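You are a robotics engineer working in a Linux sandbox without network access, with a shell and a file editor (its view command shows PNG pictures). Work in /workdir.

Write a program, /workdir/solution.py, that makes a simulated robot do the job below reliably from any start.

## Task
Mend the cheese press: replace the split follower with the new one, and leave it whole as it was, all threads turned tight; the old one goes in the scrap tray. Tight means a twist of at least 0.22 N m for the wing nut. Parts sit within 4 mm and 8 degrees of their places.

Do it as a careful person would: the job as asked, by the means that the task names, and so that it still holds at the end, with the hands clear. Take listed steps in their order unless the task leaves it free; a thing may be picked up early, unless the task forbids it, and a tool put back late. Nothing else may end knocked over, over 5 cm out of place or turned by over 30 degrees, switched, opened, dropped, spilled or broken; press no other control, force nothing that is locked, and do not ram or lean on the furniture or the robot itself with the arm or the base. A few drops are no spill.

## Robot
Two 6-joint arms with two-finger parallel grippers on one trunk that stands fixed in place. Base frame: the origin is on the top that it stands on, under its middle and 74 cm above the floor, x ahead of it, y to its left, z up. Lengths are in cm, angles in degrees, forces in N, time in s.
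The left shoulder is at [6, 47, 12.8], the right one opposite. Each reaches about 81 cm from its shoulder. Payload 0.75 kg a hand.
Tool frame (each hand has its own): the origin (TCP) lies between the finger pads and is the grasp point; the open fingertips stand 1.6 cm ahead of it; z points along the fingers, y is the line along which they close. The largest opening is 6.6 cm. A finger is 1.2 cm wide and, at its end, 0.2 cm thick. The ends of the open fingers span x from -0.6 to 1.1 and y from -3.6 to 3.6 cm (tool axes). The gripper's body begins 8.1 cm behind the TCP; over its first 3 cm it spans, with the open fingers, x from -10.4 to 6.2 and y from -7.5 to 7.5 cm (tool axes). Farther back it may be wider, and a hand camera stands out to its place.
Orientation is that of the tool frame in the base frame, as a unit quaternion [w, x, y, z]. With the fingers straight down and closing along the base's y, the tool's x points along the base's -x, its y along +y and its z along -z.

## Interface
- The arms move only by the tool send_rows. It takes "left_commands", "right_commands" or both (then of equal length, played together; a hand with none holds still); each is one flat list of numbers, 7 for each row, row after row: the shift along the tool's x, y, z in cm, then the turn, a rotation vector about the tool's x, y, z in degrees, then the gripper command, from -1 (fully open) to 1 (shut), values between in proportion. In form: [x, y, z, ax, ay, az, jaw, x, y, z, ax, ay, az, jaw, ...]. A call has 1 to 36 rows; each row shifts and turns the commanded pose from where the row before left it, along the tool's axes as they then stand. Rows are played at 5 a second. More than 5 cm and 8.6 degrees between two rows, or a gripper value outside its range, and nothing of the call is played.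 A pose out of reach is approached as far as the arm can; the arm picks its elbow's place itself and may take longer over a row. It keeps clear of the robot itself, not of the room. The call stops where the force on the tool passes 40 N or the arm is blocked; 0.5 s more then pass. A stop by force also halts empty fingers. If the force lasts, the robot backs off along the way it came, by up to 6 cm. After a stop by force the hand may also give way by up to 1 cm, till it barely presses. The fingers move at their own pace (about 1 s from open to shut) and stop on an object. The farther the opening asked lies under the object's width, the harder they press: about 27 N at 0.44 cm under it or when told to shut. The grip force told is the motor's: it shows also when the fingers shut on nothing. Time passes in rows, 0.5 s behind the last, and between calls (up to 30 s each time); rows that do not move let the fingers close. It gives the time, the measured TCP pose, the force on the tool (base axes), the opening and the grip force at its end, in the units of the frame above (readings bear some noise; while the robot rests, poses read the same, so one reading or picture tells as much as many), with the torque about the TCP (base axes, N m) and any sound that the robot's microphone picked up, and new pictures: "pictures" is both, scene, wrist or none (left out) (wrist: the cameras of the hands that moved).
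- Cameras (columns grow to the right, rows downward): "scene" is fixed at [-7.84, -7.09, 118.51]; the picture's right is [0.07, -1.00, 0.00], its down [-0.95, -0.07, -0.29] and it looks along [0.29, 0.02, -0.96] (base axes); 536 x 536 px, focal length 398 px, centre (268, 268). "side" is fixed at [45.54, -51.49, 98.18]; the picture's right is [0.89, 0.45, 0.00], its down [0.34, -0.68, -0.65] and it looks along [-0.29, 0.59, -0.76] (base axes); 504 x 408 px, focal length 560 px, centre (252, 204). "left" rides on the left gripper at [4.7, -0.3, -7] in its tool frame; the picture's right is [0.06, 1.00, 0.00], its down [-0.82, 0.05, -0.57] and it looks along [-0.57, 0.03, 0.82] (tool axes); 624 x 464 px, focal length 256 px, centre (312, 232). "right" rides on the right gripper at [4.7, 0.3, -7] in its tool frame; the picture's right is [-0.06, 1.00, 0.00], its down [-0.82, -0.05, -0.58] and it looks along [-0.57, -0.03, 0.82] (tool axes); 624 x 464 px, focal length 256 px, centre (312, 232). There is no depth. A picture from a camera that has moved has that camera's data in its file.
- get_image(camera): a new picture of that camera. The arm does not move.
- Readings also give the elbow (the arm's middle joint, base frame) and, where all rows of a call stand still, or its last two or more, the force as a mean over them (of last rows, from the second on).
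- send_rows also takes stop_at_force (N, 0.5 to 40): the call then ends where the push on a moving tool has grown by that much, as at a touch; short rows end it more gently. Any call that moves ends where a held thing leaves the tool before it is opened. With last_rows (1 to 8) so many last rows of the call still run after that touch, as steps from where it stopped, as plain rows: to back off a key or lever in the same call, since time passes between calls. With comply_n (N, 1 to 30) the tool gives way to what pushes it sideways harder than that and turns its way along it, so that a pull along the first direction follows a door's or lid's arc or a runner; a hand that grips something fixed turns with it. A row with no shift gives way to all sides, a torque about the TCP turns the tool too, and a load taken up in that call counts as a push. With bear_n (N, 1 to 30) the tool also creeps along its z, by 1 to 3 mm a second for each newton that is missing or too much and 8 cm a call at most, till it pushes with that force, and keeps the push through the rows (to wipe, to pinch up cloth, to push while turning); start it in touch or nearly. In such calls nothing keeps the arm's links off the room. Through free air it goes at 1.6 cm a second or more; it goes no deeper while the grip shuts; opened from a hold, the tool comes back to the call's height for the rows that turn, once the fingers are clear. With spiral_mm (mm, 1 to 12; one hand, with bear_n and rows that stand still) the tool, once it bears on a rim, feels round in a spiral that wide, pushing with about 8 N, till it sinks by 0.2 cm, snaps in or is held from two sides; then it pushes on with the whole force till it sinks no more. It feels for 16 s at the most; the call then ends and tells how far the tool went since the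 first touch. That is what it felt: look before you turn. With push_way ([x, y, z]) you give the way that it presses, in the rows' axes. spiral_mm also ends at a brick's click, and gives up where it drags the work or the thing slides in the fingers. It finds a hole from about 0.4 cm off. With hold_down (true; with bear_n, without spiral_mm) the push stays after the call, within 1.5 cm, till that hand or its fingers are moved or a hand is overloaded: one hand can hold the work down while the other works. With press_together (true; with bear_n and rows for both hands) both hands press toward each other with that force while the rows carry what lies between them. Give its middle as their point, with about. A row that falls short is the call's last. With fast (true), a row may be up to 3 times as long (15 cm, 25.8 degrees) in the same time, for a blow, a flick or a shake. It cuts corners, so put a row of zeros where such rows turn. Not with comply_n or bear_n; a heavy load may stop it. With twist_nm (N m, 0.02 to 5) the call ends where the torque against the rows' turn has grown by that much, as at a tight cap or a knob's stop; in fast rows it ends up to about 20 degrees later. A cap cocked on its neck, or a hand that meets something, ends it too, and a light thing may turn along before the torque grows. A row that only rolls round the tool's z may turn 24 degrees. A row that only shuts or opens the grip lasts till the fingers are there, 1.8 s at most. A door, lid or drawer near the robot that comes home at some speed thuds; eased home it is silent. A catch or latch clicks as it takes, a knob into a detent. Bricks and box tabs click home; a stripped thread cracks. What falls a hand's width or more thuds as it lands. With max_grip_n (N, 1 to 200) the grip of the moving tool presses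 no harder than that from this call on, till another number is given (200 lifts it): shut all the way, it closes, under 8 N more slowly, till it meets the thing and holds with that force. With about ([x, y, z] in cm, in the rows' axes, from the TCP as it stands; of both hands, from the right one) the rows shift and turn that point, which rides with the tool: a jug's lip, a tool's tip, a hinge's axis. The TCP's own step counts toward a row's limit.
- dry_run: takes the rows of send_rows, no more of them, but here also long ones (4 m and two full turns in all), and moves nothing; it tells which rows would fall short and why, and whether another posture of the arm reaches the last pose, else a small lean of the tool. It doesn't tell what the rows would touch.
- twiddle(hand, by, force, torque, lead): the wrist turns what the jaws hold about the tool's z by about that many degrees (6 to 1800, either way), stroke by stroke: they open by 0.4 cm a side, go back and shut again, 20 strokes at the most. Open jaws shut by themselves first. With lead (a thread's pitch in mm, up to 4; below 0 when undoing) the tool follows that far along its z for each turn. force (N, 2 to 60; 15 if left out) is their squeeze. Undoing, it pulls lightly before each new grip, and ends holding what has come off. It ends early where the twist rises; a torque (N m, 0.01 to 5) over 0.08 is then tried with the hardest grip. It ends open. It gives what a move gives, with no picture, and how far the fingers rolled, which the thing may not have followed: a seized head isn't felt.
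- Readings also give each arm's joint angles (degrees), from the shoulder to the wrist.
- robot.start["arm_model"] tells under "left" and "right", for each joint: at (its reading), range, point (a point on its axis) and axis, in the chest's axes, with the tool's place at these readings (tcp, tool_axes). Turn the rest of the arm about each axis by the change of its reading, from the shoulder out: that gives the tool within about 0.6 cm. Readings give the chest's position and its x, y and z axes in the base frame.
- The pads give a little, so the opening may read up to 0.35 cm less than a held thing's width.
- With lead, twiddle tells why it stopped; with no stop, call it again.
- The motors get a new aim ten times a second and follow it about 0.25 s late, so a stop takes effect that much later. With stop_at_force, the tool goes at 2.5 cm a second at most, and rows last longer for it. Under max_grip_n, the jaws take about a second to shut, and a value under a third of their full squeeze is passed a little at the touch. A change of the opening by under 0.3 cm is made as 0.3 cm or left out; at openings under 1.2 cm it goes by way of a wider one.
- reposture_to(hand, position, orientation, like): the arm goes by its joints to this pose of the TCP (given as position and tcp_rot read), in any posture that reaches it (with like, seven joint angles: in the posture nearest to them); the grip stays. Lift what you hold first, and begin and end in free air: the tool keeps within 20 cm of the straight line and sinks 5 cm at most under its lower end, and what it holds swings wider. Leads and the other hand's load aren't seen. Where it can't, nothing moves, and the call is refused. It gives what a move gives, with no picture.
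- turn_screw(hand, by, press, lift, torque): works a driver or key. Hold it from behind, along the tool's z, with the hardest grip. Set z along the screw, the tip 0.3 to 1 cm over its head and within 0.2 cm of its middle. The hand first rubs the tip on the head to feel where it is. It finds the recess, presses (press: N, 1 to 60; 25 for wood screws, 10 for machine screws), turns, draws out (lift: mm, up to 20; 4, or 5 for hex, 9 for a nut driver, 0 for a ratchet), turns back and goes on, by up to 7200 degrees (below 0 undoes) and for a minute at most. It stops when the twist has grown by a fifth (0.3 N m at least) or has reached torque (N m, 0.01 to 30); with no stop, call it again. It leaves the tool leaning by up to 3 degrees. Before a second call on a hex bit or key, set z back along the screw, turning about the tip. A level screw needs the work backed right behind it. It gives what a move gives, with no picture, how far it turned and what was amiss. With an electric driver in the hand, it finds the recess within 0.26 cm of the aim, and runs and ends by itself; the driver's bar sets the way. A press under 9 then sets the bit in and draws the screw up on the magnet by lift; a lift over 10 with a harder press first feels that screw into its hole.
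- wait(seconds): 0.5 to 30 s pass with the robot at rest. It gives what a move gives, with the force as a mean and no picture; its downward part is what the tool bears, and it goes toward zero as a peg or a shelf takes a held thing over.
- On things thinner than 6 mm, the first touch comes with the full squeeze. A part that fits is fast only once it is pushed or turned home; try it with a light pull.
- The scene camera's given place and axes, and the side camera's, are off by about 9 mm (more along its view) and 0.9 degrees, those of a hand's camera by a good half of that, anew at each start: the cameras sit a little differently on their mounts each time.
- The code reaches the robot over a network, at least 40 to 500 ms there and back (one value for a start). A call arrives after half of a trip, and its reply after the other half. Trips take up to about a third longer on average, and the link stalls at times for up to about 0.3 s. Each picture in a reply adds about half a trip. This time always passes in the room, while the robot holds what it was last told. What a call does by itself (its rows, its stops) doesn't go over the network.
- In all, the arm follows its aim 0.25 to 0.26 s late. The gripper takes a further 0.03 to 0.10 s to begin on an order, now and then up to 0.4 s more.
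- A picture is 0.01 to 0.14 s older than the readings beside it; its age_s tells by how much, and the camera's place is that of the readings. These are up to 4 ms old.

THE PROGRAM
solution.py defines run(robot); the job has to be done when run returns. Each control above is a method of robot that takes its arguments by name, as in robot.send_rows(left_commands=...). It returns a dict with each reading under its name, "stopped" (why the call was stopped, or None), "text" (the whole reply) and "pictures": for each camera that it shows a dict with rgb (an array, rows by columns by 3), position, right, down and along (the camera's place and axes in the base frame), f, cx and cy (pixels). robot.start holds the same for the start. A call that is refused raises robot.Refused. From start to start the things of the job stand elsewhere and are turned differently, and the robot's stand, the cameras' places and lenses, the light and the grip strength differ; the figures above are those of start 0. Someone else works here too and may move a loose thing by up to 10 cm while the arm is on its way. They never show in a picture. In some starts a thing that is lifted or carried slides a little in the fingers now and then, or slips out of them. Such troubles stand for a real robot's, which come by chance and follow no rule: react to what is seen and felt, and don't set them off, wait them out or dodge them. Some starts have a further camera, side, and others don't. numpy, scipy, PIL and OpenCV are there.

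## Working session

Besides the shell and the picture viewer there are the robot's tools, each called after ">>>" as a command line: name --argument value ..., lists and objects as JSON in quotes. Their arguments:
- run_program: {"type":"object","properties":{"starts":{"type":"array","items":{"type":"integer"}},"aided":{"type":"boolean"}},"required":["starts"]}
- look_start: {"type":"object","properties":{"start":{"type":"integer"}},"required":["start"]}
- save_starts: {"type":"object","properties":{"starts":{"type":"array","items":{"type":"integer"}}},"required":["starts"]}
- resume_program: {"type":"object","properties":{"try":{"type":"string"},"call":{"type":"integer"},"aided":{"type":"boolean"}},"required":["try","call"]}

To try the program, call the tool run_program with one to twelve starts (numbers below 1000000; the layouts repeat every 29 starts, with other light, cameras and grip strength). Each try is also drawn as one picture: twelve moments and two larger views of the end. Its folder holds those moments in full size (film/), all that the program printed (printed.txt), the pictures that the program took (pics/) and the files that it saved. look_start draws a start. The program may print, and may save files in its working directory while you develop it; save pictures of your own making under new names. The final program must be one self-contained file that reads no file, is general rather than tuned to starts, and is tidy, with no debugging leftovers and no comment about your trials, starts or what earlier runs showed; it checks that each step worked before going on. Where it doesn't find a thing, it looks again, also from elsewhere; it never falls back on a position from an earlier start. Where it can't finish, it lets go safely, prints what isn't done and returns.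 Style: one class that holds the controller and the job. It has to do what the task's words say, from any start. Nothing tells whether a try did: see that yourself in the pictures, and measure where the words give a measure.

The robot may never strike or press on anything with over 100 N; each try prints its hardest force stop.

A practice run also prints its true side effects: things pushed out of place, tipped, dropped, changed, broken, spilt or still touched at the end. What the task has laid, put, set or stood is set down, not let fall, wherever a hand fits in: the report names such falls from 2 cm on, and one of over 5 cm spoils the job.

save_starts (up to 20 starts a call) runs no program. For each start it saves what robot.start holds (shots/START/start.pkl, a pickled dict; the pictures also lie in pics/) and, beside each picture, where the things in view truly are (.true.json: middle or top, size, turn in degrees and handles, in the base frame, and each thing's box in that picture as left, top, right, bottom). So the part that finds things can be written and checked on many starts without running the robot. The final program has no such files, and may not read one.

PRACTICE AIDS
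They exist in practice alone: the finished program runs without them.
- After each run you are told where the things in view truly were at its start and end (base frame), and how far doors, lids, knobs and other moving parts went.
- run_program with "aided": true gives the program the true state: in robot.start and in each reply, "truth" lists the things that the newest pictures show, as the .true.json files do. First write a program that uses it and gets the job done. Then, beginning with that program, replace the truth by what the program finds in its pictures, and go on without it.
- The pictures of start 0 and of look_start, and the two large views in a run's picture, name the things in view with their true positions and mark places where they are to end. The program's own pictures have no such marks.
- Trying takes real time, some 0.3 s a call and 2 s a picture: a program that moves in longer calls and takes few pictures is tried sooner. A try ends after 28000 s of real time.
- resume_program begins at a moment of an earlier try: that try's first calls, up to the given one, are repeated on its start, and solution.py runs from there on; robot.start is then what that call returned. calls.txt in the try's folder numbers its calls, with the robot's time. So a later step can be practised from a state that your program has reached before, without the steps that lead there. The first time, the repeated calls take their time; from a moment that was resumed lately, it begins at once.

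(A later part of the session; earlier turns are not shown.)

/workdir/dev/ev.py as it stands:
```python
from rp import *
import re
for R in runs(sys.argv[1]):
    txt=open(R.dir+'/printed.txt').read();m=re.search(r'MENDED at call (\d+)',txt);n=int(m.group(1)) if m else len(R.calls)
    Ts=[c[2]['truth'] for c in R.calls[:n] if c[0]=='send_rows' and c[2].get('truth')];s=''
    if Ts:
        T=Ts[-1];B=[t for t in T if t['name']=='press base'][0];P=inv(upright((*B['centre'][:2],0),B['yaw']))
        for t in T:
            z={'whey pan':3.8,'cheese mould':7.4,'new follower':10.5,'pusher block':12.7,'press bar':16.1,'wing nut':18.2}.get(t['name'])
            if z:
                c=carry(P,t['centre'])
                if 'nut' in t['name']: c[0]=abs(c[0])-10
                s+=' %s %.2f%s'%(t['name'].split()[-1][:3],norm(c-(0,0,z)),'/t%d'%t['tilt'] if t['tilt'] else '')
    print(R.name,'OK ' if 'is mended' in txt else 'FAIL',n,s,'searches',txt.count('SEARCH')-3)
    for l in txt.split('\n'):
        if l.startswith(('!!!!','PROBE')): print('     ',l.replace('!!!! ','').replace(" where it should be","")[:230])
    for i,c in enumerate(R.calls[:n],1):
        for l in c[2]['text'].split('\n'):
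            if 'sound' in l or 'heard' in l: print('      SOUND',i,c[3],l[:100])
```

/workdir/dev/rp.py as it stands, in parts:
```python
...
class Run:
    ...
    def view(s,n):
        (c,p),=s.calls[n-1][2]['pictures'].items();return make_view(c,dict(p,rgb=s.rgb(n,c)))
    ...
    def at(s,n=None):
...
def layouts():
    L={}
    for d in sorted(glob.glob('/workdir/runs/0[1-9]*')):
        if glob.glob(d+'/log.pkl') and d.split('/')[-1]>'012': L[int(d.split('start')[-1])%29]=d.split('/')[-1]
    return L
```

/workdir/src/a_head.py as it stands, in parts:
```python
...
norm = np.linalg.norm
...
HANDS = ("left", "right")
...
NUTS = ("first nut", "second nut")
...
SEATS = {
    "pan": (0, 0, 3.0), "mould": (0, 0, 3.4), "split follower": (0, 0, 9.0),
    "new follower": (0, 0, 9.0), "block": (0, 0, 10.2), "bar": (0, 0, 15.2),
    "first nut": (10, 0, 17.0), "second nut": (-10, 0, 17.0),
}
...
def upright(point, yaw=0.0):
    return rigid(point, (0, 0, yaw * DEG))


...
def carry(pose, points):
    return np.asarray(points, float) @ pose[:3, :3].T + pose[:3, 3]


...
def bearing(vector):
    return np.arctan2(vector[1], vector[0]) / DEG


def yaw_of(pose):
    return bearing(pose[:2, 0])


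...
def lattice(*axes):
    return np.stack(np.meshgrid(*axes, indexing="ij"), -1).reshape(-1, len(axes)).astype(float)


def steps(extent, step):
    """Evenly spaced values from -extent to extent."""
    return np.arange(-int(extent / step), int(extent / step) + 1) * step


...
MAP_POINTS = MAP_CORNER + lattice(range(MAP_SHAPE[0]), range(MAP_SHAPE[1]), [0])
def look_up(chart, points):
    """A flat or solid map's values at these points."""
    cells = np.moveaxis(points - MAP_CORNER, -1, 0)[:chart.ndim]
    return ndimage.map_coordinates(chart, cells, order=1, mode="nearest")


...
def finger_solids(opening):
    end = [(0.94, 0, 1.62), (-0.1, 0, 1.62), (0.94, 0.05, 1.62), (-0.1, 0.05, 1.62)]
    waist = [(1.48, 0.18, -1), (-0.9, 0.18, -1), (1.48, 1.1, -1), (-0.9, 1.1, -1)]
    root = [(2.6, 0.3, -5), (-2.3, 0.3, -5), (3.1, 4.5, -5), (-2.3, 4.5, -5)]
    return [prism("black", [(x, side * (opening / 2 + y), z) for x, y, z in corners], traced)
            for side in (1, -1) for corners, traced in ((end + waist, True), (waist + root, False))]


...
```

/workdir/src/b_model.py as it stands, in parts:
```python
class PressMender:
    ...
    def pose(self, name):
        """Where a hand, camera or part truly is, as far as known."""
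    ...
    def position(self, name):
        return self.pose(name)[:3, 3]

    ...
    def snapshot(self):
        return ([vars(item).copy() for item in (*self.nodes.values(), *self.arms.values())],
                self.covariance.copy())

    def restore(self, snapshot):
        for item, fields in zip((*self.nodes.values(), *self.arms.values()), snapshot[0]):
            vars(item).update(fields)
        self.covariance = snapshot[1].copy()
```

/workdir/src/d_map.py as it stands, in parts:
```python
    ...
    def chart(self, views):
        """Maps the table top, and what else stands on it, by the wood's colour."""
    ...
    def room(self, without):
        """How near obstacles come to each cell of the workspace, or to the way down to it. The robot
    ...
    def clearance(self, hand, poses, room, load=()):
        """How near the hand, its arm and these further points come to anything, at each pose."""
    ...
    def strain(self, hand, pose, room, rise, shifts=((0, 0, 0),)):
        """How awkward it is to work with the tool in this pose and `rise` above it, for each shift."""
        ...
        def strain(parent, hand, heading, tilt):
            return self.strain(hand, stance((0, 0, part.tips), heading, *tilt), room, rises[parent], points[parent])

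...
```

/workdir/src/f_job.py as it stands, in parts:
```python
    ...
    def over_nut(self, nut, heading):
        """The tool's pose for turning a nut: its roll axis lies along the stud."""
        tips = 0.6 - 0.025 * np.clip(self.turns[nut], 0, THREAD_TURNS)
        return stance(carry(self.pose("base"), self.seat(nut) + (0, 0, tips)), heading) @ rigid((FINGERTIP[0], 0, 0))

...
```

>>> run_program --starts '[1006,1013,1014,1017,1019,1020,1022,1024,1025,1026,1027,1028]' --aided true

```text
start 1006: the program ran to its end; ended at 1377 s after 626 calls; force stops 0; side effects: none; picture: runs/034_start1006/film.png
truly, at the start (base frame, cm): press base middle [15.8, 20.2, 9.3], turned 108.0 degrees; whey pan middle [15.8, 20.2, 3.8], turned 108.0 degrees; cheese mould middle [15.8, 20.2, 7.4], turned 108.0 degrees; new follower middle [20.1, -14.4, 1.6], turned -85.0 degrees; pusher block middle [15.8, 20.2, 12.7], turned 108.0 degrees; press bar middle [15.8, 20.2, 16.1], turned 108.0 degrees; wing nut middle [18.9, 10.7, 18.2], turned 108.0 degrees; wing nut middle [12.6, 29.7, 18.2], turned 108.0 degrees; split follower middle [15.8, 20.2, 10.5], turned 108.0 degrees; scrap top [4.0, -18.0, 0.4], turned 90.0 degrees
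truly, at the end (base frame, cm): press base middle [15.8, 20.2, 9.3], turned 108.0 degrees; whey pan middle [15.8, 20.2, 3.8], turned 108.0 degrees; cheese mould middle [15.8, 20.2, 7.4], turned 109.0 degrees; new follower middle [15.8, 20.1, 10.5], turned 171.0 degrees; pusher block middle [15.8, 20.2, 12.7], turned 105.0 degrees; press bar middle [15.8, 20.2, 16.1], turned 108.0 degrees; wing nut middle [18.9, 10.7, 18.2], turned -71.0 degrees; wing nut middle [12.6, 29.7, 18.2], turned -106.0 degrees; split follower middle [5.0, -18.4, 2.0], turned 106.0 degrees; scrap top [4.0, -18.0, 0.4], turned 90.0 degrees

start 1013: the program ran to its end; ended at 1170 s after 582 calls; force stops 0; side effects: none; picture: runs/034_start1013/film.png
truly, at the start (base frame, cm): press base middle [16.5, 8.0, 9.3], turned 87.0 degrees; whey pan middle [16.5, 8.0, 3.8], turned 87.0 degrees; cheese mould middle [16.5, 8.0, 7.4], turned 87.0 degrees; new follower middle [24.8, -16.6, 1.6], turned -14.0 degrees; pusher block middle [16.5, 8.0, 12.7], turned 87.0 degrees; press bar middle [16.5, 8.0, 16.1], turned 87.0 degrees; wing nut middle [15.9, -2.0, 18.2], turned 87.0 degrees; wing nut middle [17.1, 18.0, 18.2], turned 87.0 degrees; split follower middle [16.5, 8.0, 10.5], turned 87.0 degrees; scrap top [4.0, -18.0, 0.4], turned 90.0 degrees
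truly, at the end (base frame, cm): press base middle [16.5, 7.9, 9.3], turned 87.0 degrees; whey pan middle [16.5, 7.9, 3.8], turned 87.0 degrees; cheese mould middle [16.5, 7.9, 7.4], turned 87.0 degrees; new follower middle [16.6, 8.0, 10.5], turned -15.0 degrees; pusher block middle [16.6, 8.0, 12.7], turned 133.0 degrees; press bar middle [16.5, 7.8, 16.1], turned 87.0 degrees; wing nut middle [15.9, -2.0, 18.2], turned 141.0 degrees; wing nut middle [17.1, 17.9, 18.2], turned -69.0 degrees; split follower middle [3.9, -18.1, 2.0], turned 136.0 degrees; scrap top [4.0, -18.0, 0.4], turned 90.0 degrees

start 1014: the program ran to its end; ended at 1184 s after 622 calls; force stops 0; side effects: none; picture: runs/034_start1014/film.png
truly, at the start (base frame, cm): press base middle [18.1, 16.3, 9.3], turned 75.0 degrees; whey pan middle [18.1, 16.3, 3.8], turned 75.0 degrees; cheese mould middle [18.1, 16.3, 7.4], turned 75.0 degrees; new follower middle [29.9, -14.4, 1.6], turned 17.0 degrees; pusher block middle [18.1, 16.3, 12.7], turned 75.0 degrees; press bar middle [18.1, 16.3, 16.1], turned 75.0 degrees; wing nut middle [15.6, 6.6, 18.2], turned 75.0 degrees; wing nut middle [20.7, 25.9, 18.2], turned 75.0 degrees; split follower middle [18.1, 16.3, 10.5], turned 75.0 degrees; scrap top [9.0, -23.0, 0.4], turned 90.0 degrees
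truly, at the end (base frame, cm): press base middle [17.9, 16.4, 9.3], turned 75.0 degrees; whey pan middle [17.9, 16.4, 3.8], turned 75.0 degrees; cheese mould middle [17.9, 16.4, 7.4], turned 75.0 degrees; new follower middle [17.9, 16.4, 10.5], turned -145.0 degrees; pusher block middle [18.0, 16.4, 12.7], turned 105.0 degrees; press bar middle [17.9, 16.3, 16.1], turned 75.0 degrees; wing nut middle [15.4, 6.8, 18.2], turned -108.0 degrees; wing nut middle [20.5, 26.1, 18.2], turned 127.0 degrees; split follower middle [9.0, -22.9, 2.0], turned 150.0 degrees; scrap top [9.0, -23.0, 0.4], turned 90.0 degrees; scrap tray middle [9.0, -23.0, 1.3], turned 90.0 degrees

start 1017: the program ran to its end; ended at 1064 s after 576 calls; force stops 0; side effects: none; picture: runs/034_start1017/film.png
truly, at the start (base frame, cm): press base middle [19.0, 5.5, 9.3], turned 103.0 degrees; whey pan middle [19.0, 5.5, 3.8], turned 103.0 degrees; cheese mould middle [19.0, 5.5, 7.4], turned 103.0 degrees; new follower middle [31.2, -20.5, 1.6], turned 18.0 degrees; pusher block middle [19.0, 5.5, 12.7], turned 103.0 degrees; press bar middle [19.0, 5.5, 16.1], turned 103.0 degrees; wing nut middle [21.2, -4.2, 18.2], turned 103.0 degrees; wing nut middle [16.7, 15.2, 18.2], turned 103.0 degrees; split follower middle [19.0, 5.5, 10.5], turned 103.0 degrees; scrap top [9.0, -23.0, 0.4], turned 90.0 degrees; scrap tray middle [9.0, -23.0, 1.3], turned 90.0 degrees
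truly, at the end (base frame, cm): press base middle [19.0, 5.4, 9.3], turned 103.0 degrees; whey pan middle [19.0, 5.4, 3.8], turned 103.0 degrees; cheese mould middle [19.0, 5.4, 7.4], turned 103.0 degrees; new follower middle [19.1, 5.3, 10.5], turned 48.0 degrees; pusher block middle [19.0, 5.3, 12.7], turned 165.0 degrees; press bar middle [19.0, 5.4, 16.1], turned 103.0 degrees; wing nut middle [21.2, -4.3, 18.2], turned -171.0 degrees; wing nut middle [16.8, 15.2, 18.2], turned -137.0 degrees; split follower middle [8.9, -23.7, 2.0], turned 120.0 degrees; scrap top [9.0, -23.0, 0.4], turned 90.0 degrees; scrap tray middle [9.0, -23.0, 1.3], turned 90.0 degrees

start 1019: the program ran to its end; ended at 1085 s after 578 calls; force stops 0; side effects: none; picture: runs/034_start1019/film.png
truly, at the start (base frame, cm): press base middle [17.8, -5.9, 9.3], turned -88.0 degrees; whey pan middle [17.8, -5.9, 3.8], turned -88.0 degrees; cheese mould middle [17.8, -5.9, 7.4], turned -88.0 degrees; new follower middle [4.4, 28.4, 1.6], turned 64.0 degrees; pusher block middle [17.8, -5.9, 12.7], turned -88.0 degrees; press bar middle [17.8, -5.9, 16.1], turned -88.0 degrees; wing nut middle [17.5, 4.1, 18.2], turned -88.0 degrees; wing nut middle [18.1, -15.9, 18.2], turned -88.0 degrees; split follower middle [17.8, -5.9, 10.5], turned -88.0 degrees; scrap top [21.0, 23.0, 0.4], turned -90.0 degrees; leaflet middle [45.7, 3.3, 13.3], turned -94.0 degrees; scrap tray middle [21.0, 23.0, 1.3], turned -90.0 degrees
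truly, at the end (base frame, cm): press base middle [17.8, -5.9, 9.3], turned -88.0 degrees; whey pan middle [17.8, -5.9, 3.8], turned -88.0 degrees; cheese mould middle [17.9, -5.9, 7.4], turned -88.0 degrees; new follower middle [17.8, -5.9, 10.5], turned 128.0 degrees; pusher block middle [17.9, -5.9, 12.7], turned -95.0 degrees; press bar middle [18.0, -5.9, 16.1], turned -88.0 degrees; wing nut middle [17.5, 4.1, 18.2], turned 120.0 degrees; wing nut middle [18.1, -15.9, 18.2], turned -28.0 degrees; split follower middle [21.1, 23.1, 2.0], turned -96.0 degrees; scrap top [21.0, 23.0, 0.4], turned -90.0 degrees; scrap tray middle [21.0, 23.0, 1.3], turned -90.0 degrees

start 1020: the program ran to its end; ended at 1092 s after 602 calls; force stops 0; side effects: none; picture: runs/034_start1020/film.png
truly, at the start (base frame, cm): press base middle [18.2, -12.9, 9.3], turned -108.0 degrees; whey pan middle [18.2, -12.9, 3.8], turned -108.0 degrees; cheese mould middle [18.2, -12.9, 7.4], turned -108.0 degrees; new follower middle [2.8, 29.4, 1.6], turned 27.0 degrees; pusher block middle [18.2, -12.9, 12.7], turned -108.0 degrees; press bar middle [18.2, -12.9, 16.1], turned -108.0 degrees; wing nut middle [21.4, -3.4, 18.2], turned -108.0 degrees; wing nut middle [15.1, -22.4, 18.2], turned -108.0 degrees; split follower middle [18.2, -12.9, 10.5], turned -108.0 degrees; scrap top [21.0, 23.0, 0.4], turned -90.0 degrees; scrap tray middle [21.0, 23.0, 1.3], turned -90.0 degrees
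truly, at the end (base frame, cm): press base middle [18.2, -12.9, 9.3], turned -108.0 degrees; whey pan middle [18.2, -12.9, 3.8], turned -108.0 degrees; cheese mould middle [18.2, -12.9, 7.4], turned -108.0 degrees; new follower middle [18.3, -13.0, 10.5], turned 103.0 degrees; pusher block middle [18.2, -12.9, 12.7], turned -111.0 degrees; press bar middle [18.2, -12.9, 16.1], turned -109.0 degrees; wing nut middle [21.3, -3.4, 18.2], turned 25.0 degrees; wing nut middle [15.1, -22.4, 18.2], turned 12.0 degrees; split follower middle [20.9, 23.1, 2.0], turned -90.0 degrees; scrap top [21.0, 23.0, 0.4], turned -90.0 degrees; scrap tray middle [21.0, 23.0, 1.3], turned -90.0 degrees

start 1022: the program ran to its end; ended at 1062 s after 605 calls; force stops 0; side effects: none; picture: runs/034_start1022/film.png
truly, at the start (base frame, cm): press base middle [12.0, 20.8, 9.3], turned 48.0 degrees; whey pan middle [12.0, 20.8, 3.8], turned 48.0 degrees; cheese mould middle [12.0, 20.8, 7.4], turned 48.0 degrees; new follower middle [23.5, -6.5, 1.6], turned 6.0 degrees; pusher block middle [12.0, 20.8, 12.7], turned 48.0 degrees; press bar middle [12.0, 20.8, 16.1], turned 48.0 degrees; wing nut middle [5.3, 13.4, 18.2], turned 48.0 degrees; wing nut middle [18.7, 28.2, 18.2], turned 48.0 degrees; split follower middle [12.0, 20.8, 10.5], turned 48.0 degrees; scrap top [4.0, -18.0, 0.4], turned 90.0 degrees
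truly, at the end (base frame, cm): press base middle [11.8, 21.1, 9.3], turned 47.0 degrees; whey pan middle [11.8, 21.1, 3.8], turned 47.0 degrees; cheese mould middle [11.8, 21.0, 7.4], turned 47.0 degrees; new follower middle [11.8, 21.0, 10.5], turned -10.0 degrees; pusher block middle [11.7, 21.1, 12.7], turned 44.0 degrees; press bar middle [11.7, 21.2, 16.1], turned 47.0 degrees; wing nut middle [4.9, 13.8, 18.2], turned 175.0 degrees; wing nut middle [18.6, 28.4, 18.2], turned 131.0 degrees; split follower middle [4.9, -18.3, 2.0], turned 135.0 degrees; scrap top [4.0, -18.0, 0.4], turned 90.0 degrees

start 1024: the program ran to its end; ended at 1086 s after 551 calls; force stops 0; side effects: none; picture: runs/034_start1024/film.png
truly, at the start (base frame, cm): press base middle [16.5, 10.5, 9.3], turned 89.0 degrees; whey pan middle [16.5, 10.5, 3.8], turned 89.0 degrees; cheese mould middle [16.5, 10.5, 7.4], turned 89.0 degrees; new follower middle [25.0, -14.1, 1.6], turned 83.0 degrees; pusher block middle [16.5, 10.5, 12.7], turned 89.0 degrees; press bar middle [16.5, 10.5, 16.1], turned 89.0 degrees; wing nut middle [16.4, 0.5, 18.2], turned 89.0 degrees; wing nut middle [16.7, 20.5, 18.2], turned 89.0 degrees; split follower middle [16.5, 10.5, 10.5], turned 89.0 degrees; scrap top [4.0, -18.0, 0.4], turned 90.0 degrees
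truly, at the end (base frame, cm): press base middle [16.5, 10.5, 9.3], turned 89.0 degrees; whey pan middle [16.5, 10.5, 3.8], turned 89.0 degrees; cheese mould middle [16.5, 10.5, 7.4], turned 89.0 degrees; new follower middle [16.5, 10.4, 10.5], turned 84.0 degrees; pusher block middle [16.4, 10.4, 12.7], turned 90.0 degrees; press bar middle [16.5, 10.5, 16.1], turned 89.0 degrees; wing nut middle [16.3, 0.5, 18.2], turned 164.0 degrees; wing nut middle [16.7, 20.5, 18.2], turned -70.0 degrees; split follower middle [3.9, -18.9, 2.0], turned 136.0 degrees; scrap top [4.0, -18.0, 0.4], turned 90.0 degrees

start 1025: the program ran to its end; ended at 1140 s after 584 calls; force stops 0; side effects: none; picture: runs/034_start1025/film.png
truly, at the start (base frame, cm): press base middle [1.3, -20.8, 9.3], turned -98.0 degrees; whey pan middle [1.3, -20.8, 3.8], turned -98.0 degrees; cheese mould middle [1.3, -20.8, 7.4], turned -98.0 degrees; new follower middle [-16.8, 10.6, 1.6], turned 40.0 degrees; pusher block middle [1.3, -20.8, 12.7], turned -98.0 degrees; press bar middle [1.3, -20.8, 16.1], turned -98.0 degrees; wing nut middle [2.6, -10.9, 18.2], turned -98.0 degrees; wing nut middle [0.0, -30.7, 18.2], turned -98.0 degrees; split follower middle [1.3, -20.8, 10.5], turned -98.0 degrees; scrap top [1.0, 23.0, 0.4], turned -90.0 degrees; leaflet middle [24.8, 19.2, 13.3], turned -94.0 degrees
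truly, at the end (base frame, cm): press base middle [1.3, -20.8, 9.3], turned -98.0 degrees; whey pan middle [1.3, -20.8, 3.8], turned -98.0 degrees; cheese mould middle [1.3, -21.0, 7.4], turned -97.0 degrees; new follower middle [1.4, -21.0, 10.5], turned -16.0 degrees; pusher block middle [1.4, -20.8, 12.7], turned -78.0 degrees; press bar middle [1.3, -20.9, 16.1], turned -97.0 degrees; wing nut middle [2.6, -10.9, 18.2], turned 15.0 degrees; wing nut middle [0.0, -30.7, 18.2], turned 29.0 degrees; split follower middle [1.0, 23.2, 2.0], turned 30.0 degrees; scrap top [1.0, 23.0, 0.4], turned -90.0 degrees; leaflet middle [24.8, 19.2, 13.3], turned -94.0 degrees

start 1026: the program ran to its end; ended at 1328 s after 583 calls; force stops 0; side effects: none; picture: runs/034_start1026/film.png
truly, at the start (base frame, cm): press base middle [12.2, 21.6, 9.3], turned 125.0 degrees; whey pan middle [12.2, 21.6, 3.8], turned 125.0 degrees; cheese mould middle [12.2, 21.6, 7.4], turned 125.0 degrees; new follower middle [14.4, -2.1, 1.6], turned 178.0 degrees; pusher block middle [12.2, 21.6, 12.7], turned 125.0 degrees; press bar middle [12.2, 21.6, 16.1], turned 125.0 degrees; wing nut middle [17.9, 13.4, 18.2], turned 125.0 degrees; wing nut middle [6.5, 29.8, 18.2], turned 125.0 degrees; split follower middle [12.2, 21.6, 10.5], turned 125.0 degrees; scrap top [4.0, -18.0, 0.4], turned 90.0 degrees
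truly, at the end (base frame, cm): press base middle [12.2, 21.6, 9.3], turned 125.0 degrees; whey pan middle [12.2, 21.6, 3.8], turned 125.0 degrees; cheese mould middle [12.2, 21.6, 7.4], turned 125.0 degrees; new follower middle [12.2, 21.5, 10.5], turned 118.0 degrees; pusher block middle [12.1, 21.6, 12.7], turned 135.0 degrees; press bar middle [12.2, 21.7, 16.1], turned 125.0 degrees; wing nut middle [17.9, 13.4, 18.2], turned -73.0 degrees; wing nut middle [6.5, 29.8, 18.2], turned -118.0 degrees; split follower middle [5.3, -20.7, 2.0], turned 89.0 degrees; scrap top [4.0, -18.0, 0.4], turned 90.0 degrees

start 1027: the program ran to its end; ended at 1089 s after 578 calls; force stops 0; side effects: none; picture: runs/034_start1027/film.png
truly, at the start (base frame, cm): press base middle [19.0, -6.1, 9.3], turned -71.0 degrees; whey pan middle [19.0, -6.1, 3.8], turned -71.0 degrees; cheese mould middle [19.0, -6.1, 7.4], turned -71.0 degrees; new follower middle [1.8, 20.3, 1.6], turned 123.0 degrees; pusher block middle [19.0, -6.1, 12.7], turned -71.0 degrees; press bar middle [19.0, -6.1, 16.1], turned -71.0 degrees; wing nut middle [15.6, 3.3, 18.2], turned -71.0 degrees; wing nut middle [22.3, -15.5, 18.2], turned -71.0 degrees; split follower middle [19.0, -6.1, 10.5], turned -71.0 degrees; scrap top [21.0, 23.0, 0.4], turned -90.0 degrees; leaflet middle [46.5, 5.5, 13.3], turned -84.0 degrees; scrap tray middle [21.0, 23.0, 1.3], turned -90.0 degrees
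truly, at the end (base frame, cm): press base middle [18.9, -6.0, 9.3], turned -71.0 degrees; whey pan middle [18.9, -6.0, 3.8], turned -71.0 degrees; cheese mould middle [19.0, -6.0, 7.4], turned -71.0 degrees; new follower middle [18.9, -5.9, 10.5], turned 138.0 degrees; pusher block middle [18.9, -5.9, 12.7], turned -29.0 degrees; press bar middle [19.0, -6.0, 16.1], turned -71.0 degrees; wing nut middle [15.7, 3.5, 18.2], turned 90.0 degrees; wing nut middle [22.2, -15.4, 18.2], turned 46.0 degrees; split follower middle [21.1, 23.1, 2.0], turned -35.0 degrees; scrap top [21.0, 23.0, 0.4], turned -90.0 degrees; scrap tray middle [21.0, 23.0, 1.3], turned -90.0 degrees

start 1028: the program ran to its end; ended at 1176 s after 598 calls; force stops 0; side effects: none; picture: runs/034_start1028/film.png
truly, at the start (base frame, cm): press base middle [10.7, 22.0, 9.3], turned 148.0 degrees; whey pan middle [10.7, 22.0, 3.8], turned 148.0 degrees; cheese mould middle [10.7, 22.0, 7.4], turned 148.0 degrees; new follower middle [16.8, -3.5, 1.6], turned -32.0 degrees; pusher block middle [10.7, 22.0, 12.7], turned 148.0 degrees; press bar middle [10.7, 22.0, 16.1], turned 148.0 degrees; wing nut middle [19.2, 16.6, 18.2], turned 148.0 degrees; wing nut middle [2.2, 27.3, 18.2], turned 148.0 degrees; split follower middle [10.7, 22.0, 10.5], turned 148.0 degrees; scrap top [9.0, -23.0, 0.4], turned 90.0 degrees
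truly, at the end (base frame, cm): press base middle [10.7, 22.1, 9.3], turned 148.0 degrees; whey pan middle [10.7, 22.1, 3.8], turned 148.0 degrees; cheese mould middle [10.7, 22.0, 7.4], turned 148.0 degrees; new follower middle [10.8, 22.0, 10.5], turned 148.0 degrees; pusher block middle [10.7, 21.9, 12.7], turned 148.0 degrees; press bar middle [10.7, 22.1, 16.1], turned 148.0 degrees; wing nut middle [19.2, 16.7, 18.2], turned -70.0 degrees; wing nut middle [2.3, 27.4, 18.2], turned -156.0 degrees; split follower middle [8.9, -23.1, 2.0], turned -120.0 degrees; scrap top [9.0, -23.0, 0.4], turned 90.0 degrees; scrap tray middle [9.0, -23.0, 1.3], turned 90.0 degrees
```

```bash
cd /workdir/dev; export OMP_NUM_THREADS=1; python3 ev.py '034*'; grep -h "survey/calibrate_camera {" ../runs/034*/printed.txt | sed 's/.*: //; s/}.*//' | sort -n | tr '\n' ' '; cat x4.py x6.py
```

```text
034_start1006 OK  626  pan 0.00 mou 0.00 fol 0.10 blo 0.00 bar 0.00 nut 0.01 nut 0.11 searches 3
034_start1013 OK  582  pan 0.00 mou 0.00 fol 0.14 blo 0.14 bar 0.10 nut 0.12 nut 0.08 searches 5
034_start1014 OK  622  pan 0.00 mou 0.00 fol 0.00 blo 0.10 bar 0.10 nut 0.11 nut 0.04 searches 11
      Setback 286 the new follower isn't seen
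034_start1017 OK  576  pan 0.00 mou 0.00 fol 0.14 blo 0.10 bar 0.00 nut 0.07 nut 0.07 searches 5
034_start1019 OK  578  pan 0.00 mou 0.10 fol 0.00 blo 0.10 bar 0.20 nut 0.05 nut 0.05 searches 4
034_start1020 OK  602  pan 0.00 mou 0.00 fol 0.14 blo 0.00 bar 0.00 nut 0.01 nut 0.01 searches 2
034_start1022 OK  605  pan 0.00 mou 0.10 fol 0.10 blo 0.10 bar 0.14 nut 0.08 nut 0.02 searches 4
034_start1024 OK  551  pan 0.00 mou 0.00 fol 0.10 blo 0.14 bar 0.00 nut 0.03 nut 0.03 searches 11
      Setback 290 the block isn't seen
034_start1025 FAIL 584  pan 0.00 mou 0.20 fol 0.22 blo 0.10 bar 0.10 nut 0.09 nut 0.09 searches 10
      Setback 290 the new follower isn't seen
      Unfinished 582 the first nut is out of reach
034_start1026 OK  583  pan 0.00 mou 0.00 fol 0.10 blo 0.10 bar 0.10 nut 0.04 nut 0.04 searches 7
034_start1027 OK  578  pan 0.00 mou 0.10 fol 0.10 blo 0.10 bar 0.10 nut 0.07 nut 0.07 searches 5
034_start1028 OK  598  pan 0.00 mou 0.10 fol 0.14 blo 0.20 bar 0.00 nut 0.10 nut 0.08 searches 11
      Setback 288 the new follower isn't seen
0.12 0.21 0.21 0.22 0.24 0.24 0.24 0.24 0.25 0.25 0.26 0.26 0.26 0.26 0.27 0.27 0.27 0.27 0.27 0.28 0.28 0.28 0.28 0.28 0.28 0.28 0.28 0.29 0.29 0.29 0.29 0.29 0.3 0.3 0.3 0.3 0.3 0.31 0.31 0.31 0.31 0.32 0.32 0.32 0.32 0.32 0.32 0.32 0.32 0.32 0.33 0.33 0.33 0.33 0.34 0.34 0.34 0.34 0.35 0.35 0.35 0.35 0.36 0.37 0.37 0.38 0.38 0.38 0.39 0.39 0.39 0.39 0.39 0.4 0.4 0.4 0.41 0.41 0.41 0.41 0.41 0.41 0.42 0.42 0.42 0.42 0.42 0.42 0.42 0.42 0.42 0.43 0.43 0.43 0.43 0.43 0.43 0.43 0.43 0.43 0.43 0.43 0.43 0.43 0.44 0.44 0.44 0.44 0.44 0.44 0.44 0.44 0.44 0.44 0.44 0.45 0.45 0.45 0.45 0.45 0.45 0.45 0.45 0.45 0.45 0.46 0.46 0.46 0.46 0.46 0.46 0.46 0.47 0.47 0.47 0.48 0.48 0.48 0.48 0.48 0.48 0.48 0.48 0.48 0.48 0.48 0.48 0.48 0.49 0.49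 0.49 0.49 0.49 0.49 0.49 0.5 0.5 0.51 0.51 0.51 0.51 0.51 0.52 0.52 0.54 0.54 0.54 0.54 0.54 0.54 0.54 0.54 0.54 0.54 0.54 0.54 0.55 0.55 0.55 0.55 0.55 0.55 0.55 0.55 0.55 0.55 0.56 0.56 0.56 0.56 0.56 0.57 0.57 0.57 0.59 0.59 0.6 0.6 0.6 0.6 0.61 0.61 0.63 0.63 0.64 0.64 0.65 0.65 0.66 0.66 0.67 0.67 0.67 0.67 0.67 0.68 0.68 0.68 0.68 0.68 0.69 0.7 0.7 0.7 0.71 0.71 0.72 0.73 0.77 0.77 0.77 0.77 0.83 0.83 0.86 0.86 0.89 0.9 0.9 0.9 0.9 0.94 0.94 0.94 0.94 0.94 0.95 0.96 0.96 0.96 0.96 0.97 0.97 0.97 0.97 0.97 0.97 0.97 0.97 0.97 0.97 0.97 0.97 0.97 0.98 0.98 0.98 1.0 1.0 1.0 1.0 1.0 1.0 1.0 1.0 1.0 1.0 1.0 1.0 1.0 1.0 1.0 1.0 1.0 1.0 1.0 1.0 1.0 1.0 1.0 1.0 1.0 1.0 1.0 1.0 1.0 1.0 1.0 1.0 1.0 1.0 1.0 1.0 1.0 1.0 1.0 1.0 1.0 1.0 1.0 1.0 1.0 1.0 1.0 1.0 1.0 1.0 1.0 1.0 1.0 1.0 1.0 1.0 1.0 1.0 1.0 1.0 1.0 1.0 1.0 1.0 1.0 1.0 1.0 1.0 1.0 1.0 1.0 
# ======================= drop experiment
def inject(J, rng, lo=0, hi=18):
    """Makes the next travel with a load lose it at a random row."""
    R = J.robot; send = J.send; J.armed = False
    def dropping(hand, moves, **o):
        name = J.held(hand)
        if not (J.armed and name and where().endswith('travel/dropping')): return send(hand, moves, **o)
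        J.armed = False; k = int(min(rng.integers(lo, hi), len(moves) - 1)); J.hand = hand
        rows = [[*m, 1] for m in moves[:k]] + [[*m, 1 - 2 * (J.arms[hand].opening + 1.0) / FULL_OPENING] for m in [*moves[k:k + 2], np.zeros(6), np.zeros(6), np.zeros(6)]] + [[0] * 6 + [1]] * 2
        J.read(R.send_rows(**{hand + '_commands': np.ravel(rows).tolist()})); J.arms[hand].lag = np.zeros(6)
        J.dropped = J.position(name)
        try: send(hand, np.zeros((5, 6)))
        finally:
            t = truly(J, name, J.dropped); b = truly(J, 'base', 0)
            print('DROP', len(R.calls), name, 'row', k, 'from', J.dropped, 'to', t and (t['centre'], 'tilt', t['tilt'], t['foot_top_z'], 'press', carry(inv(upright(b['centre'], b['yaw'])), t['centre'])[:2].round(1).tolist()))
    J.send = dropping
def truly(J, name, near):
    ts = [t for t in J.robot.truth if t['name'] == TRUE[name][0]]
    if name in NUTS and len(ts) > 1:
        other = J.position(NUTS[name == NUTS[0]]); return max(ts, key=lambda t: norm(t['centre'] - other))
    return ts[0] if ts else None
_mend = PressMender.mend
def mend(J):
    R = J.robot; rng = np.random.default_rng(int(abs(R.start['pictures']['scene']['position'][0]) * 1000)); inject(J, rng)
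    take, route = J.take, J.route; count = defaultdict(int)
    def wrapped(name, plan):
        print('TAKE', len(R.calls), name, tuple(plan.hold)[:3], plan.hold.tilts[0], 'to', plan.parent, plan.local[:3, 3], 'tilt %.0f' % tilt_of(J.pose(name)))
        take(name, plan); count[name] += 1
        if count[name] == 1 and name in DROPS: J.armed = True
    J.take = wrapped
    seek = J.seek
    def wrapped(name):
        try: seek(name)
        finally: print('SOUGHT', len(R.calls), versus(J, R.truth, [name]), J.nodes[name].parent, J.position(name))
    J.seek = wrapped
    _mend(J)
PressMender.mend = mend
DROPS = ('bar', 'block', *FOLLOWERS)
```

```bash
cd /workdir/dev; export OMP_NUM_THREADS=1; cat > q.py <<'E'
from rp import *
R=Run('034_start1025');nut='first nut'
for n in [s[0] for s in R.snaps if 'straddle' in s[2]][::3]+[None]:
    J,v=R.at(n);room=J.room(nut);print(n,J.position('base'),yaw_of(J.pose('base')),J.position('scene eye'))
    for t in (0,6):
        J.turns[nut]=t;op=[]
        for hand, roll in itertools.product(HANDS, steps(75, 7.5)):
            heading = bearing(carry(J.pose("base"), SEATS[nut]) - J.arms[hand].shoulder) + roll
            costs = [J.strain(hand, J.over_nut(nut, heading + turn), room, 3)[0] for turn in steps(90, 15)]
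            op.append((np.minimum(costs,300).mean(),hand,heading,np.minimum(costs,999).astype(int)))
        for h in HANDS:
            o=min([o for o in op if o[1]==h],key=first);print('  ',t,'%.0f'%o[0],o[1],'%.0f'%o[2],o[3], J.clearance(h,np.array([J.over_nut(nut,o[2]+k) for k in steps(90,15)]),room).round(1))
E
python3 q.py; cat ch.py | head -30; python3 ch.py 034_start1025
```

```text
23 [  0.68 -20.61   0.  ] 82.12352538948564 [-33.15  14.9  109.81]
   0 300 left -169 [999 999 999 999 999 999 999 999 999 999 999 999 999] [ 0.   0.8  1.1  0.4  0.5  0.8  1.6  1.   0.  -0.3 -0.2  0.   0. ]
   0 146 right 119 [ 46 999 999 999 999 999 100  34  59  56  34  19  48] [ 0.6  0.  -0.4 -0.1  0.   0.   0.9  0.9  0.3  0.4  1.   1.7  0.6]
   6 300 left -169 [999 999 999 999 999 999 999 999 999 999 999 999 999] [0.  0.8 1.1 0.7 0.6 1.2 1.8 1.  0.  0.  0.1 0.  0. ]
   6 139 right 104 [ 39  46 999 999 999 999 999  64  34  38  43  26  14] [ 0.8  0.6  0.  -0.   0.2  0.   0.   1.   0.9  0.8  0.7  1.3  2. ]
113 [  0.65 -20.64  -0.  ] 82.0805571236108 [-33.25  14.94 109.92]
   0 300 left -169 [999 999 999 999 999 999 999 999 999 999 999 999 999] [ 0.   0.8  1.2  0.4  0.5  0.8  1.6  1.1  0.  -0.3 -0.2  0.   0. ]
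   0 145 right 119 [ 45 999 999 999 999 999  95  33  58  55  33  19  46] [ 0.6  0.  -0.3 -0.1  0.   0.   0.9  1.   0.3  0.4  1.   1.7  0.6]
   6 300 left -169 [999 999 999 999 999 999 999 999 999 999 999 999 999] [0.  0.8 1.2 0.7 0.6 1.2 1.8 1.1 0.  0.  0.1 0.  0. ]
   6 139 right 104 [ 39  45 999 999 999 999 999  61  33  38  43  26  14] [ 0.8  0.6  0.  -0.   0.2  0.   0.   1.   1.   0.8  0.7  1.3  2. ]
427 [  0.87 -20.68  -0.02] 82.2114581615424 [-33.08  14.91 109.8 ]
   0 300 left -169 [999 999 999 999 999 999 999 999 999 999 999 999 999] [ 0.   0.6  0.9  0.2  0.3  0.7  1.5  0.9  0.  -0.5 -0.3  0.   0. ]
   0 185 right 111 [999 999 999 999 999 999 999  82  57  49  57  28  25] [ 0.3  0.  -0.3 -0.4  0.   0.   0.1  1.1  0.4  0.5  0.4  1.2  1.4]
   6 300 left -169 [999 999 999 999 999 999 999 999 999 999 999 999 999] [ 0.   0.6  0.9  0.5  0.4  1.   1.7  0.9  0.  -0.1  0.   0.   0. ]
   6 142 right 103 [ 39  49 999 999 999 999 999  78  39  44  51  29  16] [ 0.8  0.5  0.  -0.2  0.1  0.   0.   0.8  0.8  0.7  0.5  1.2  1.9]
516 [  0.82 -20.74  -0.02] 82.09255032854935 [-33.08  14.91 109.8 ]
   0 300 left -169 [999 999 999 999 999 999 999 999 999 999 999 999 999] [ 0.   0.6  1.   0.2  0.3  0.7  1.5  0.9  0.  -0.4 -0.3  0.   0. ]
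   0 166 right 111 [ 59 999 999 999 999 999 999  82  56  49  58  28  24] [ 0.3  0.  -0.3 -0.4 -0.   0.   0.   1.1  0.4  0.5  0.3  1.2  1.4]
   6 300 left -169 [999 999 999 999 999 999 999 999 999 999 999 999 999] [ 0.   0.6  1.   0.5  0.4  1.   1.7  0.9  0.  -0.1  0.   0.   0. ]
   6 142 right 104 [ 39  46 999 999 999 999 999  71  38  45  52  29  16] [ 0.8  0.6  0.  -0.1  0.1  0.   0.   0.8  0.8  0.6  0.5  1.1  1.8]
None [  0.84 -20.69  -0.02] 82.10835914806857 [-33.08  14.91 109.8 ]
   0 300 left -169 [999 999 999 999 999 999 999 999 999 999 999 999 999] [ 0.   0.6  1.   0.2  0.3  0.7  1.5  0.9  0.  -0.4 -0.3  0.   0. ]
   0 166 right 111 [ 60 999 999 999 999 999 999  82  57  49  57  28  25] [ 0.3  0.  -0.3 -0.4  0.   0.   0.1  1.1  0.4  0.5  0.4  1.2  1.4]
   6 300 left -169 [999 999 999 999 999 999 999 999 999 999 999 999 999] [ 0.   0.6  1.   0.5  0.4  1.   1.7  0.9  0.  -0.1  0.   0.   0. ]
   6 142 right 103 [ 39  48 999 999 999 999 999  75  39  44  51  29  16] [ 0.8  0.6  0.  -0.2  0.1  0.   0.   0.8  0.8  0.6  0.5  1.2  1.8]
from rp import *
ims=[]
for r in sys.argv[1:]:
    R=Run(r);J=rechart(R);n=[s[0] for s in R.snaps if s[1]=='scene'][1];v=R.view(n);J.spots={};J.reserve();print({k:p[:2,3] for k,p in J.spots.items()})
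    im=(v.image-15).clip(0,255).astype(np.uint8).copy()
    for m,c in ((J.table,(0,255,0)),((J.clutter>0)&(J.clutter<30),(255,0,255)),(J.clutter>30,(0,255,255))):
        e=m&~ndimage.binary_erosion(m)
        for p in J.project(v,MAP_POINTS[e.ravel()]): cv2.circle(im,tuple(p.astype(int)),1,c,-1)
    for k,p in J.spots.items():
        for q in J.project(v,carry(p,J.footprint(k))): cv2.circle(im,tuple(q.astype(int)),2,(0,0,255),-1)
    ims.append(im)
cv2.imwrite('/tmp/a.png',np.hstack(ims)[:,:,::-1])
{'split follower': array([7., 9.]), 'bar': array([ 23., -23.])}
```

View /tmp/a.png

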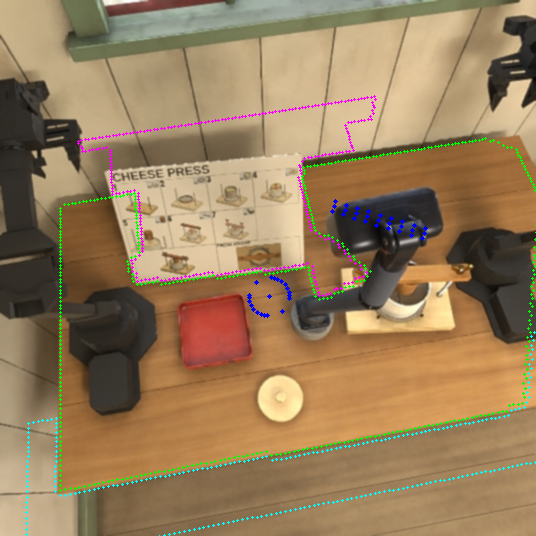

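```bash
cd /workdir/dev; export OMP_NUM_THREADS=1; cat > q.py <<'E'
from rp import *
def win(J,nut,show):
    room=J.room(nut);J.turns[nut]=0;op=[]
    for hand, roll in itertools.product(HANDS, steps(75, 7.5)):
        heading = bearing(carry(J.pose("base"), SEATS[nut]) - J.arms[hand].shoulder) + roll
        costs = [J.strain(hand, J.over_nut(nut, heading + turn), room, 3)[0] for turn in steps(90, 15)]
        op.append((np.minimum(costs,300).mean(),hand,heading,np.minimum(costs,999).astype(int)))
    o=min(op,key=first)
    if show: print('  ','%.0f'%o[0],o[1],'%.0f'%o[2],o[3], J.clearance(o[1],np.array([J.over_nut(nut,o[2]+k) for k in steps(90,15)]),room).round(1))
    return int(o[0])
R=Run('034_start1025');J,v=R.at(None);J.clutter=J.clutter.copy();J.clutter[:,:67-3]*=J.clutter[:,:67-3]>30;win(J,'first nut',1)
for L,r in sorted(layouts().items()):
    R=Run(r);J,v=R.at([s[0] for s in R.snaps if 'straddle' in s[2]][0]);print(L,r,[win(J,n,0) for n in NUTS],end='; ')
E
python3 q.py; cat lf.py
```

```text
   5 right 21 [12  5  3  2  1  2  2  0  2  2  0  2 25] [5.3 5.3 5.3 5.6 4.6 3.5 3.4 4.4 3.4 3.5 4.6 3.3 1.3]
0 033_start1015 [0, 0]; 1 033_start1016 [2, 0]; 2 034_start1017 [1, 0]; 3 033_start1018 [0, 0]; 4 034_start1019 [1, 0]; 5 034_start1020 [1, 0]; 6 033_start1021 [0, 0]; 7 034_start1022 [0, 0]; 8 033_start1023 [0, 7]; 9 034_start1024 [0, 2]; 10 034_start1025 [146, 0]; 11 034_start1026 [0, 0]; 12 034_start1027 [0, 0]; 13 034_start1028 [0, 0]; 14 031_start130 [1, 0]; 15 033_start1001 [0, 2]; 16 021_start103 [0, 0]; 17 031_start133 [0, 1]; 18 021_start105 [0, 0]; 19 031_start135 [0, 0]; 20 034_start1006 [0, 0]; 21 030_start137 [0, 11]; 22 033_start1008 [0, 1]; 23 030_start139 [0, 3]; 24 029_start111 [0, 0]; 25 029_start112 [0, 0]; 26 030_start142 [1, 0]; 27 034_start1013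 [0, 1]; 28 034_start1014 [0, 0]; """how much of the true board sticks out of the mapped clutter"""
from rp import *
for R in runs(sys.argv[1]):
    L=next((t for c in R.calls for t in c[2].get('truth') or [] if t['name']=='leaflet'),None)
    if not L or len([s for s in R.snaps if s[1]=='scene'])<2: continue
    J=rechart(R);P=upright((*L['centre'][:2],0),L['yaw']);g=lattice(np.linspace(-21,21,22),np.linspace(0,1,11))
    s=np.sign(P[:2,1]@P[:2,3]);pts=carry(P,np.c_[g[:,0],s*19.3*(g[:,1]-.5),26.5*g[:,1]]);d=look_up(J.room(None),pts)
    print(R.name,int(R.name.split('start')[1])%29,'out>2: %.2f max %.1f at'%((d>2).mean(),d.max()),pts[d.argmax()].round(),'area',int(((J.clutter>0)&(J.clutter<30)).sum()))
```

```bash
cd /workdir/dev; export OMP_NUM_THREADS=1; cat > lf2.py <<'E'
from rp import *
def rechart2(R,extra):
    n=[s[0] for s in R.snaps if s[1]=='scene'][1];J,v=R.at(n);b=J.snapshot()
    def views():
        for k in (n,n+1,n+2,*[s[0] for s in R.snaps if 'calibrate_arm' in s[2]][:extra]):
            v=R.view(k)
            if k<n: J.restore(R.after[k])
            for h in HANDS: J.nodes[h].solids=finger_solids(J.arms[h].opening) if v.eye.startswith(h) else []
            yield v
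    J.chart(views());J.restore(b);return J
if __name__=='__main__':
  names=[r for L,r in sorted(layouts().items())]+[d.split('/')[-1] for d in glob.glob('/workdir/runs/0[23]*') if int(d.split('start')[1])%29==10 and glob.glob(d+'/log.pkl')]
  for r in names:
    R=Run(r);L=next((t for c in R.calls for t in c[2].get('truth') or [] if t['name']=='leaflet'),None);out=''
    for extra in (0,2,4):
        J=rechart2(R,extra);d=np.zeros(1)
        if L:
            P=upright((*L['centre'][:2],0),L['yaw']);g=lattice(np.linspace(-21,21,22),np.linspace(0,1,11))
            s=np.sign(P[:2,1]@P[:2,3]);pts=carry(P,np.c_[g[:,0],s*19.3*(g[:,1]-.5),26.5*g[:,1]]);d=look_up(J.room(None),pts)
        c=(J.clutter>0)&(J.clutter<30)
        out+=' | %.2f %4.1f a%4d t%4d near %2.0f'%((d>2).mean(),d.max(),c.sum(),J.table.sum(),norm(MAP_POINTS[c.ravel()]-J.position('base'),axis=1).min(initial=99))
    print('%2d'%(int(r.split('start')[1])%29),out,flush=True)
E
timeout 550 python3 lf2.py
```

```text
 0  | 0.00  0.5 a1472 t6636 near 23 | 0.00  0.5 a1429 t6679 near 23 | 0.00  0.5 a1432 t6758 near 23
 1  | 0.00  0.1 a1555 t6837 near 25 | 0.00  0.1 a1540 t6852 near 27 | 0.00  0.1 a1541 t6851 near 27
 2  | 0.06  2.7 a   0 t4856 near 99 | 0.06  2.7 a   0 t4888 near 99 | 0.00  1.0 a 277 t5084 near 29
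 3  | 0.04  2.7 a 914 t6970 near 26 | 0.00  0.4 a 993 t6891 near 24 | 0.00  0.6 a 979 t6905 near 24
 4  | 0.00  0.2 a1341 t6313 near 18 | 0.00  0.2 a1341 t6339 near 18 | 0.00  0.2 a1339 t6341 near 18
 5  | 0.00  0.8 a1159 t6605 near 24 | 0.00  0.8 a1159 t6605 near 24 | 0.00  1.6 a1142 t6622 near 24
 6  | 0.00  0.3 a 904 t6512 near 25 | 0.00  0.3 a 870 t6546 near 25 | 0.00  0.3 a 922 t6685 near 25
 7  | 0.00  0.3 a 830 t5725 near 27 | 0.00  0.3 a 792 t5776 near 27 | 0.00  0.3 a 848 t6272 near 27
 8  | 0.00  1.3 a1531 t6455 near 19 | 0.00  1.3 a1478 t6508 near 19 | 0.00  1.3 a1478 t6696 near 19
 9  | 0.00  1.0 a 706 t5942 near 22 | 0.00  1.0 a 678 t5970 near 28 | 0.00  1.0 a 677 t5971 near 28
10  | 0.00  1.1 a3009 t7161 near  9 | 0.00  1.1 a2809 t7361 near 25 | 0.00  1.1 a2820 t7350 near 24
11  | 0.00  0.6 a1579 t6456 near 20 | 0.00  0.9 a1503 t6532 near 20 | 0.00  0.9 a1495 t6672 near 20
12  | 0.44 13.3 a 861 t4433 near 20 | 0.40 13.2 a 924 t4453 near 19 | 0.00  0.8 a1378 t5783 near 19
13  | 0.00  0.9 a1017 t6612 near 25 | 0.00  0.9 a1006 t6623 near 25 | 0.00  0.9 a 958 t6671 near 25
14  | 0.00  0.6 a1476 t6577 near 18 | 0.00  0.6 a1483 t6570 near 18 | 0.00  0.6 a1481 t6572 near 18
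15  | 0.00  0.1 a1111 t6079 near 19 | 0.00  0.7 a1063 t6127 near 19 | 0.00  0.7 a1066 t6258 near 19
16  | 0.00  0.8 a1063 t7280 near 30 | 0.00  0.8 a1044 t7299 near 30 | 0.00  0.8 a1019 t7324 near 30
17  | 0.00  0.5 a1012 t6187 near 30 | 0.00  0.5 a1009 t6190 near 30 | 0.00  0.5 a1000 t6199 near 30
18  | 0.00  0.2 a 540 t5576 near 34 | 0.00  0.2 a 540 t5576 near 34 | 0.00  0.7 a 600 t5781 near 34
19  | 0.00  0.4 a1345 t6919 near 21 | 0.00  0.6 a1307 t6957 near 21 | 0.00  0.6 a1307 t6957 near 21
20  | 0.00  0.3 a1052 t6388 near 28 | 0.00  0.3 a1039 t6401 near 28 | 0.00  0.8 a1043 t6473 near 28
21  | 0.00  0.4 a1077 t6049 near 17 | 0.00  0.4 a1071 t6059 near 17 | 0.00  0.4 a1058 t6072 near 17
22  | 0.00  0.1 a1153 t5957 near 21 | 0.00  0.1 a1148 t5962 near 21 | 0.00  0.1 a1116 t6222 near 21
23  | 0.00  0.4 a1383 t6549 near 22 | 0.00  0.4 a1357 t6575 near 22 | 0.00  0.4 a1312 t6620 near 22
24  | 0.00  0.8 a1403 t6480 near 26 | 0.00  0.8 a1395 t6488 near 26 | 0.00  0.8 a1365 t6518 near 26
25  | 0.00  0.7 a 933 t6814 near 37 | 0.00  0.7 a 933 t6814 near 37 | 0.00  0.7 a 921 t6826 near 37
26  | 0.00  0.5 a1229 t6601 near 22 | 0.00  0.5 a1228 t6602 near 22 | 0.00  0.5 a1215 t6615 near 22
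27  | 0.00  0.9 a1250 t7338 near 26 | 0.00  0.9 a1223 t7365 near 31 | 0.00  0.9 a1223 t7365 near 31
28  | 0.00  0.3 a1280 t6926 near 26 | 0.00  0.3 a1263 t6943 near 26 | 0.00  0.3 a1283 t6923 near 26
10  | 0.00  1.7 a1111 t7795 near 24 | 0.00  1.7 a1105 t7801 near 24 | 0.00  1.7 a1103 t7803 near 24
10  | 0.00  1.2 a1103 t7809 near 24 | 0.00  1.2 a1097 t7815 near 24 | 0.00  1.2 a1097 t7815 near 24
10  | 0.00  1.1 a1144 t7997 near 24 | 0.00  1.1 a1140 t8001 near 24 | 0.00  1.1 a1140 t8001 near 24
10  | 0.00  1.1 a3009 t7161 near  9 | 0.00  1.1 a2809 t7361 near 25 | 0.00  1.1 a2820 t7350 near 24
10  | 0.27 14.9 a1745 t6190 near 24 | 0.27 14.9 a1733 t6202 near 24 | 0.12  7.4 a1926 t6206 near 24
10  | 0.27 14.9 a1719 t6150 near 24 | 0.27 14.9 a1709 t6160 near 24 | 0.11  7.4 a1894 t6163 near 24
10  | 0.00  1.2 a1147 t8257 near 24 | 0.00  1.2 a1147 t8257 near 24 | 0.00  1.2 a1147 t8257 near 24
```

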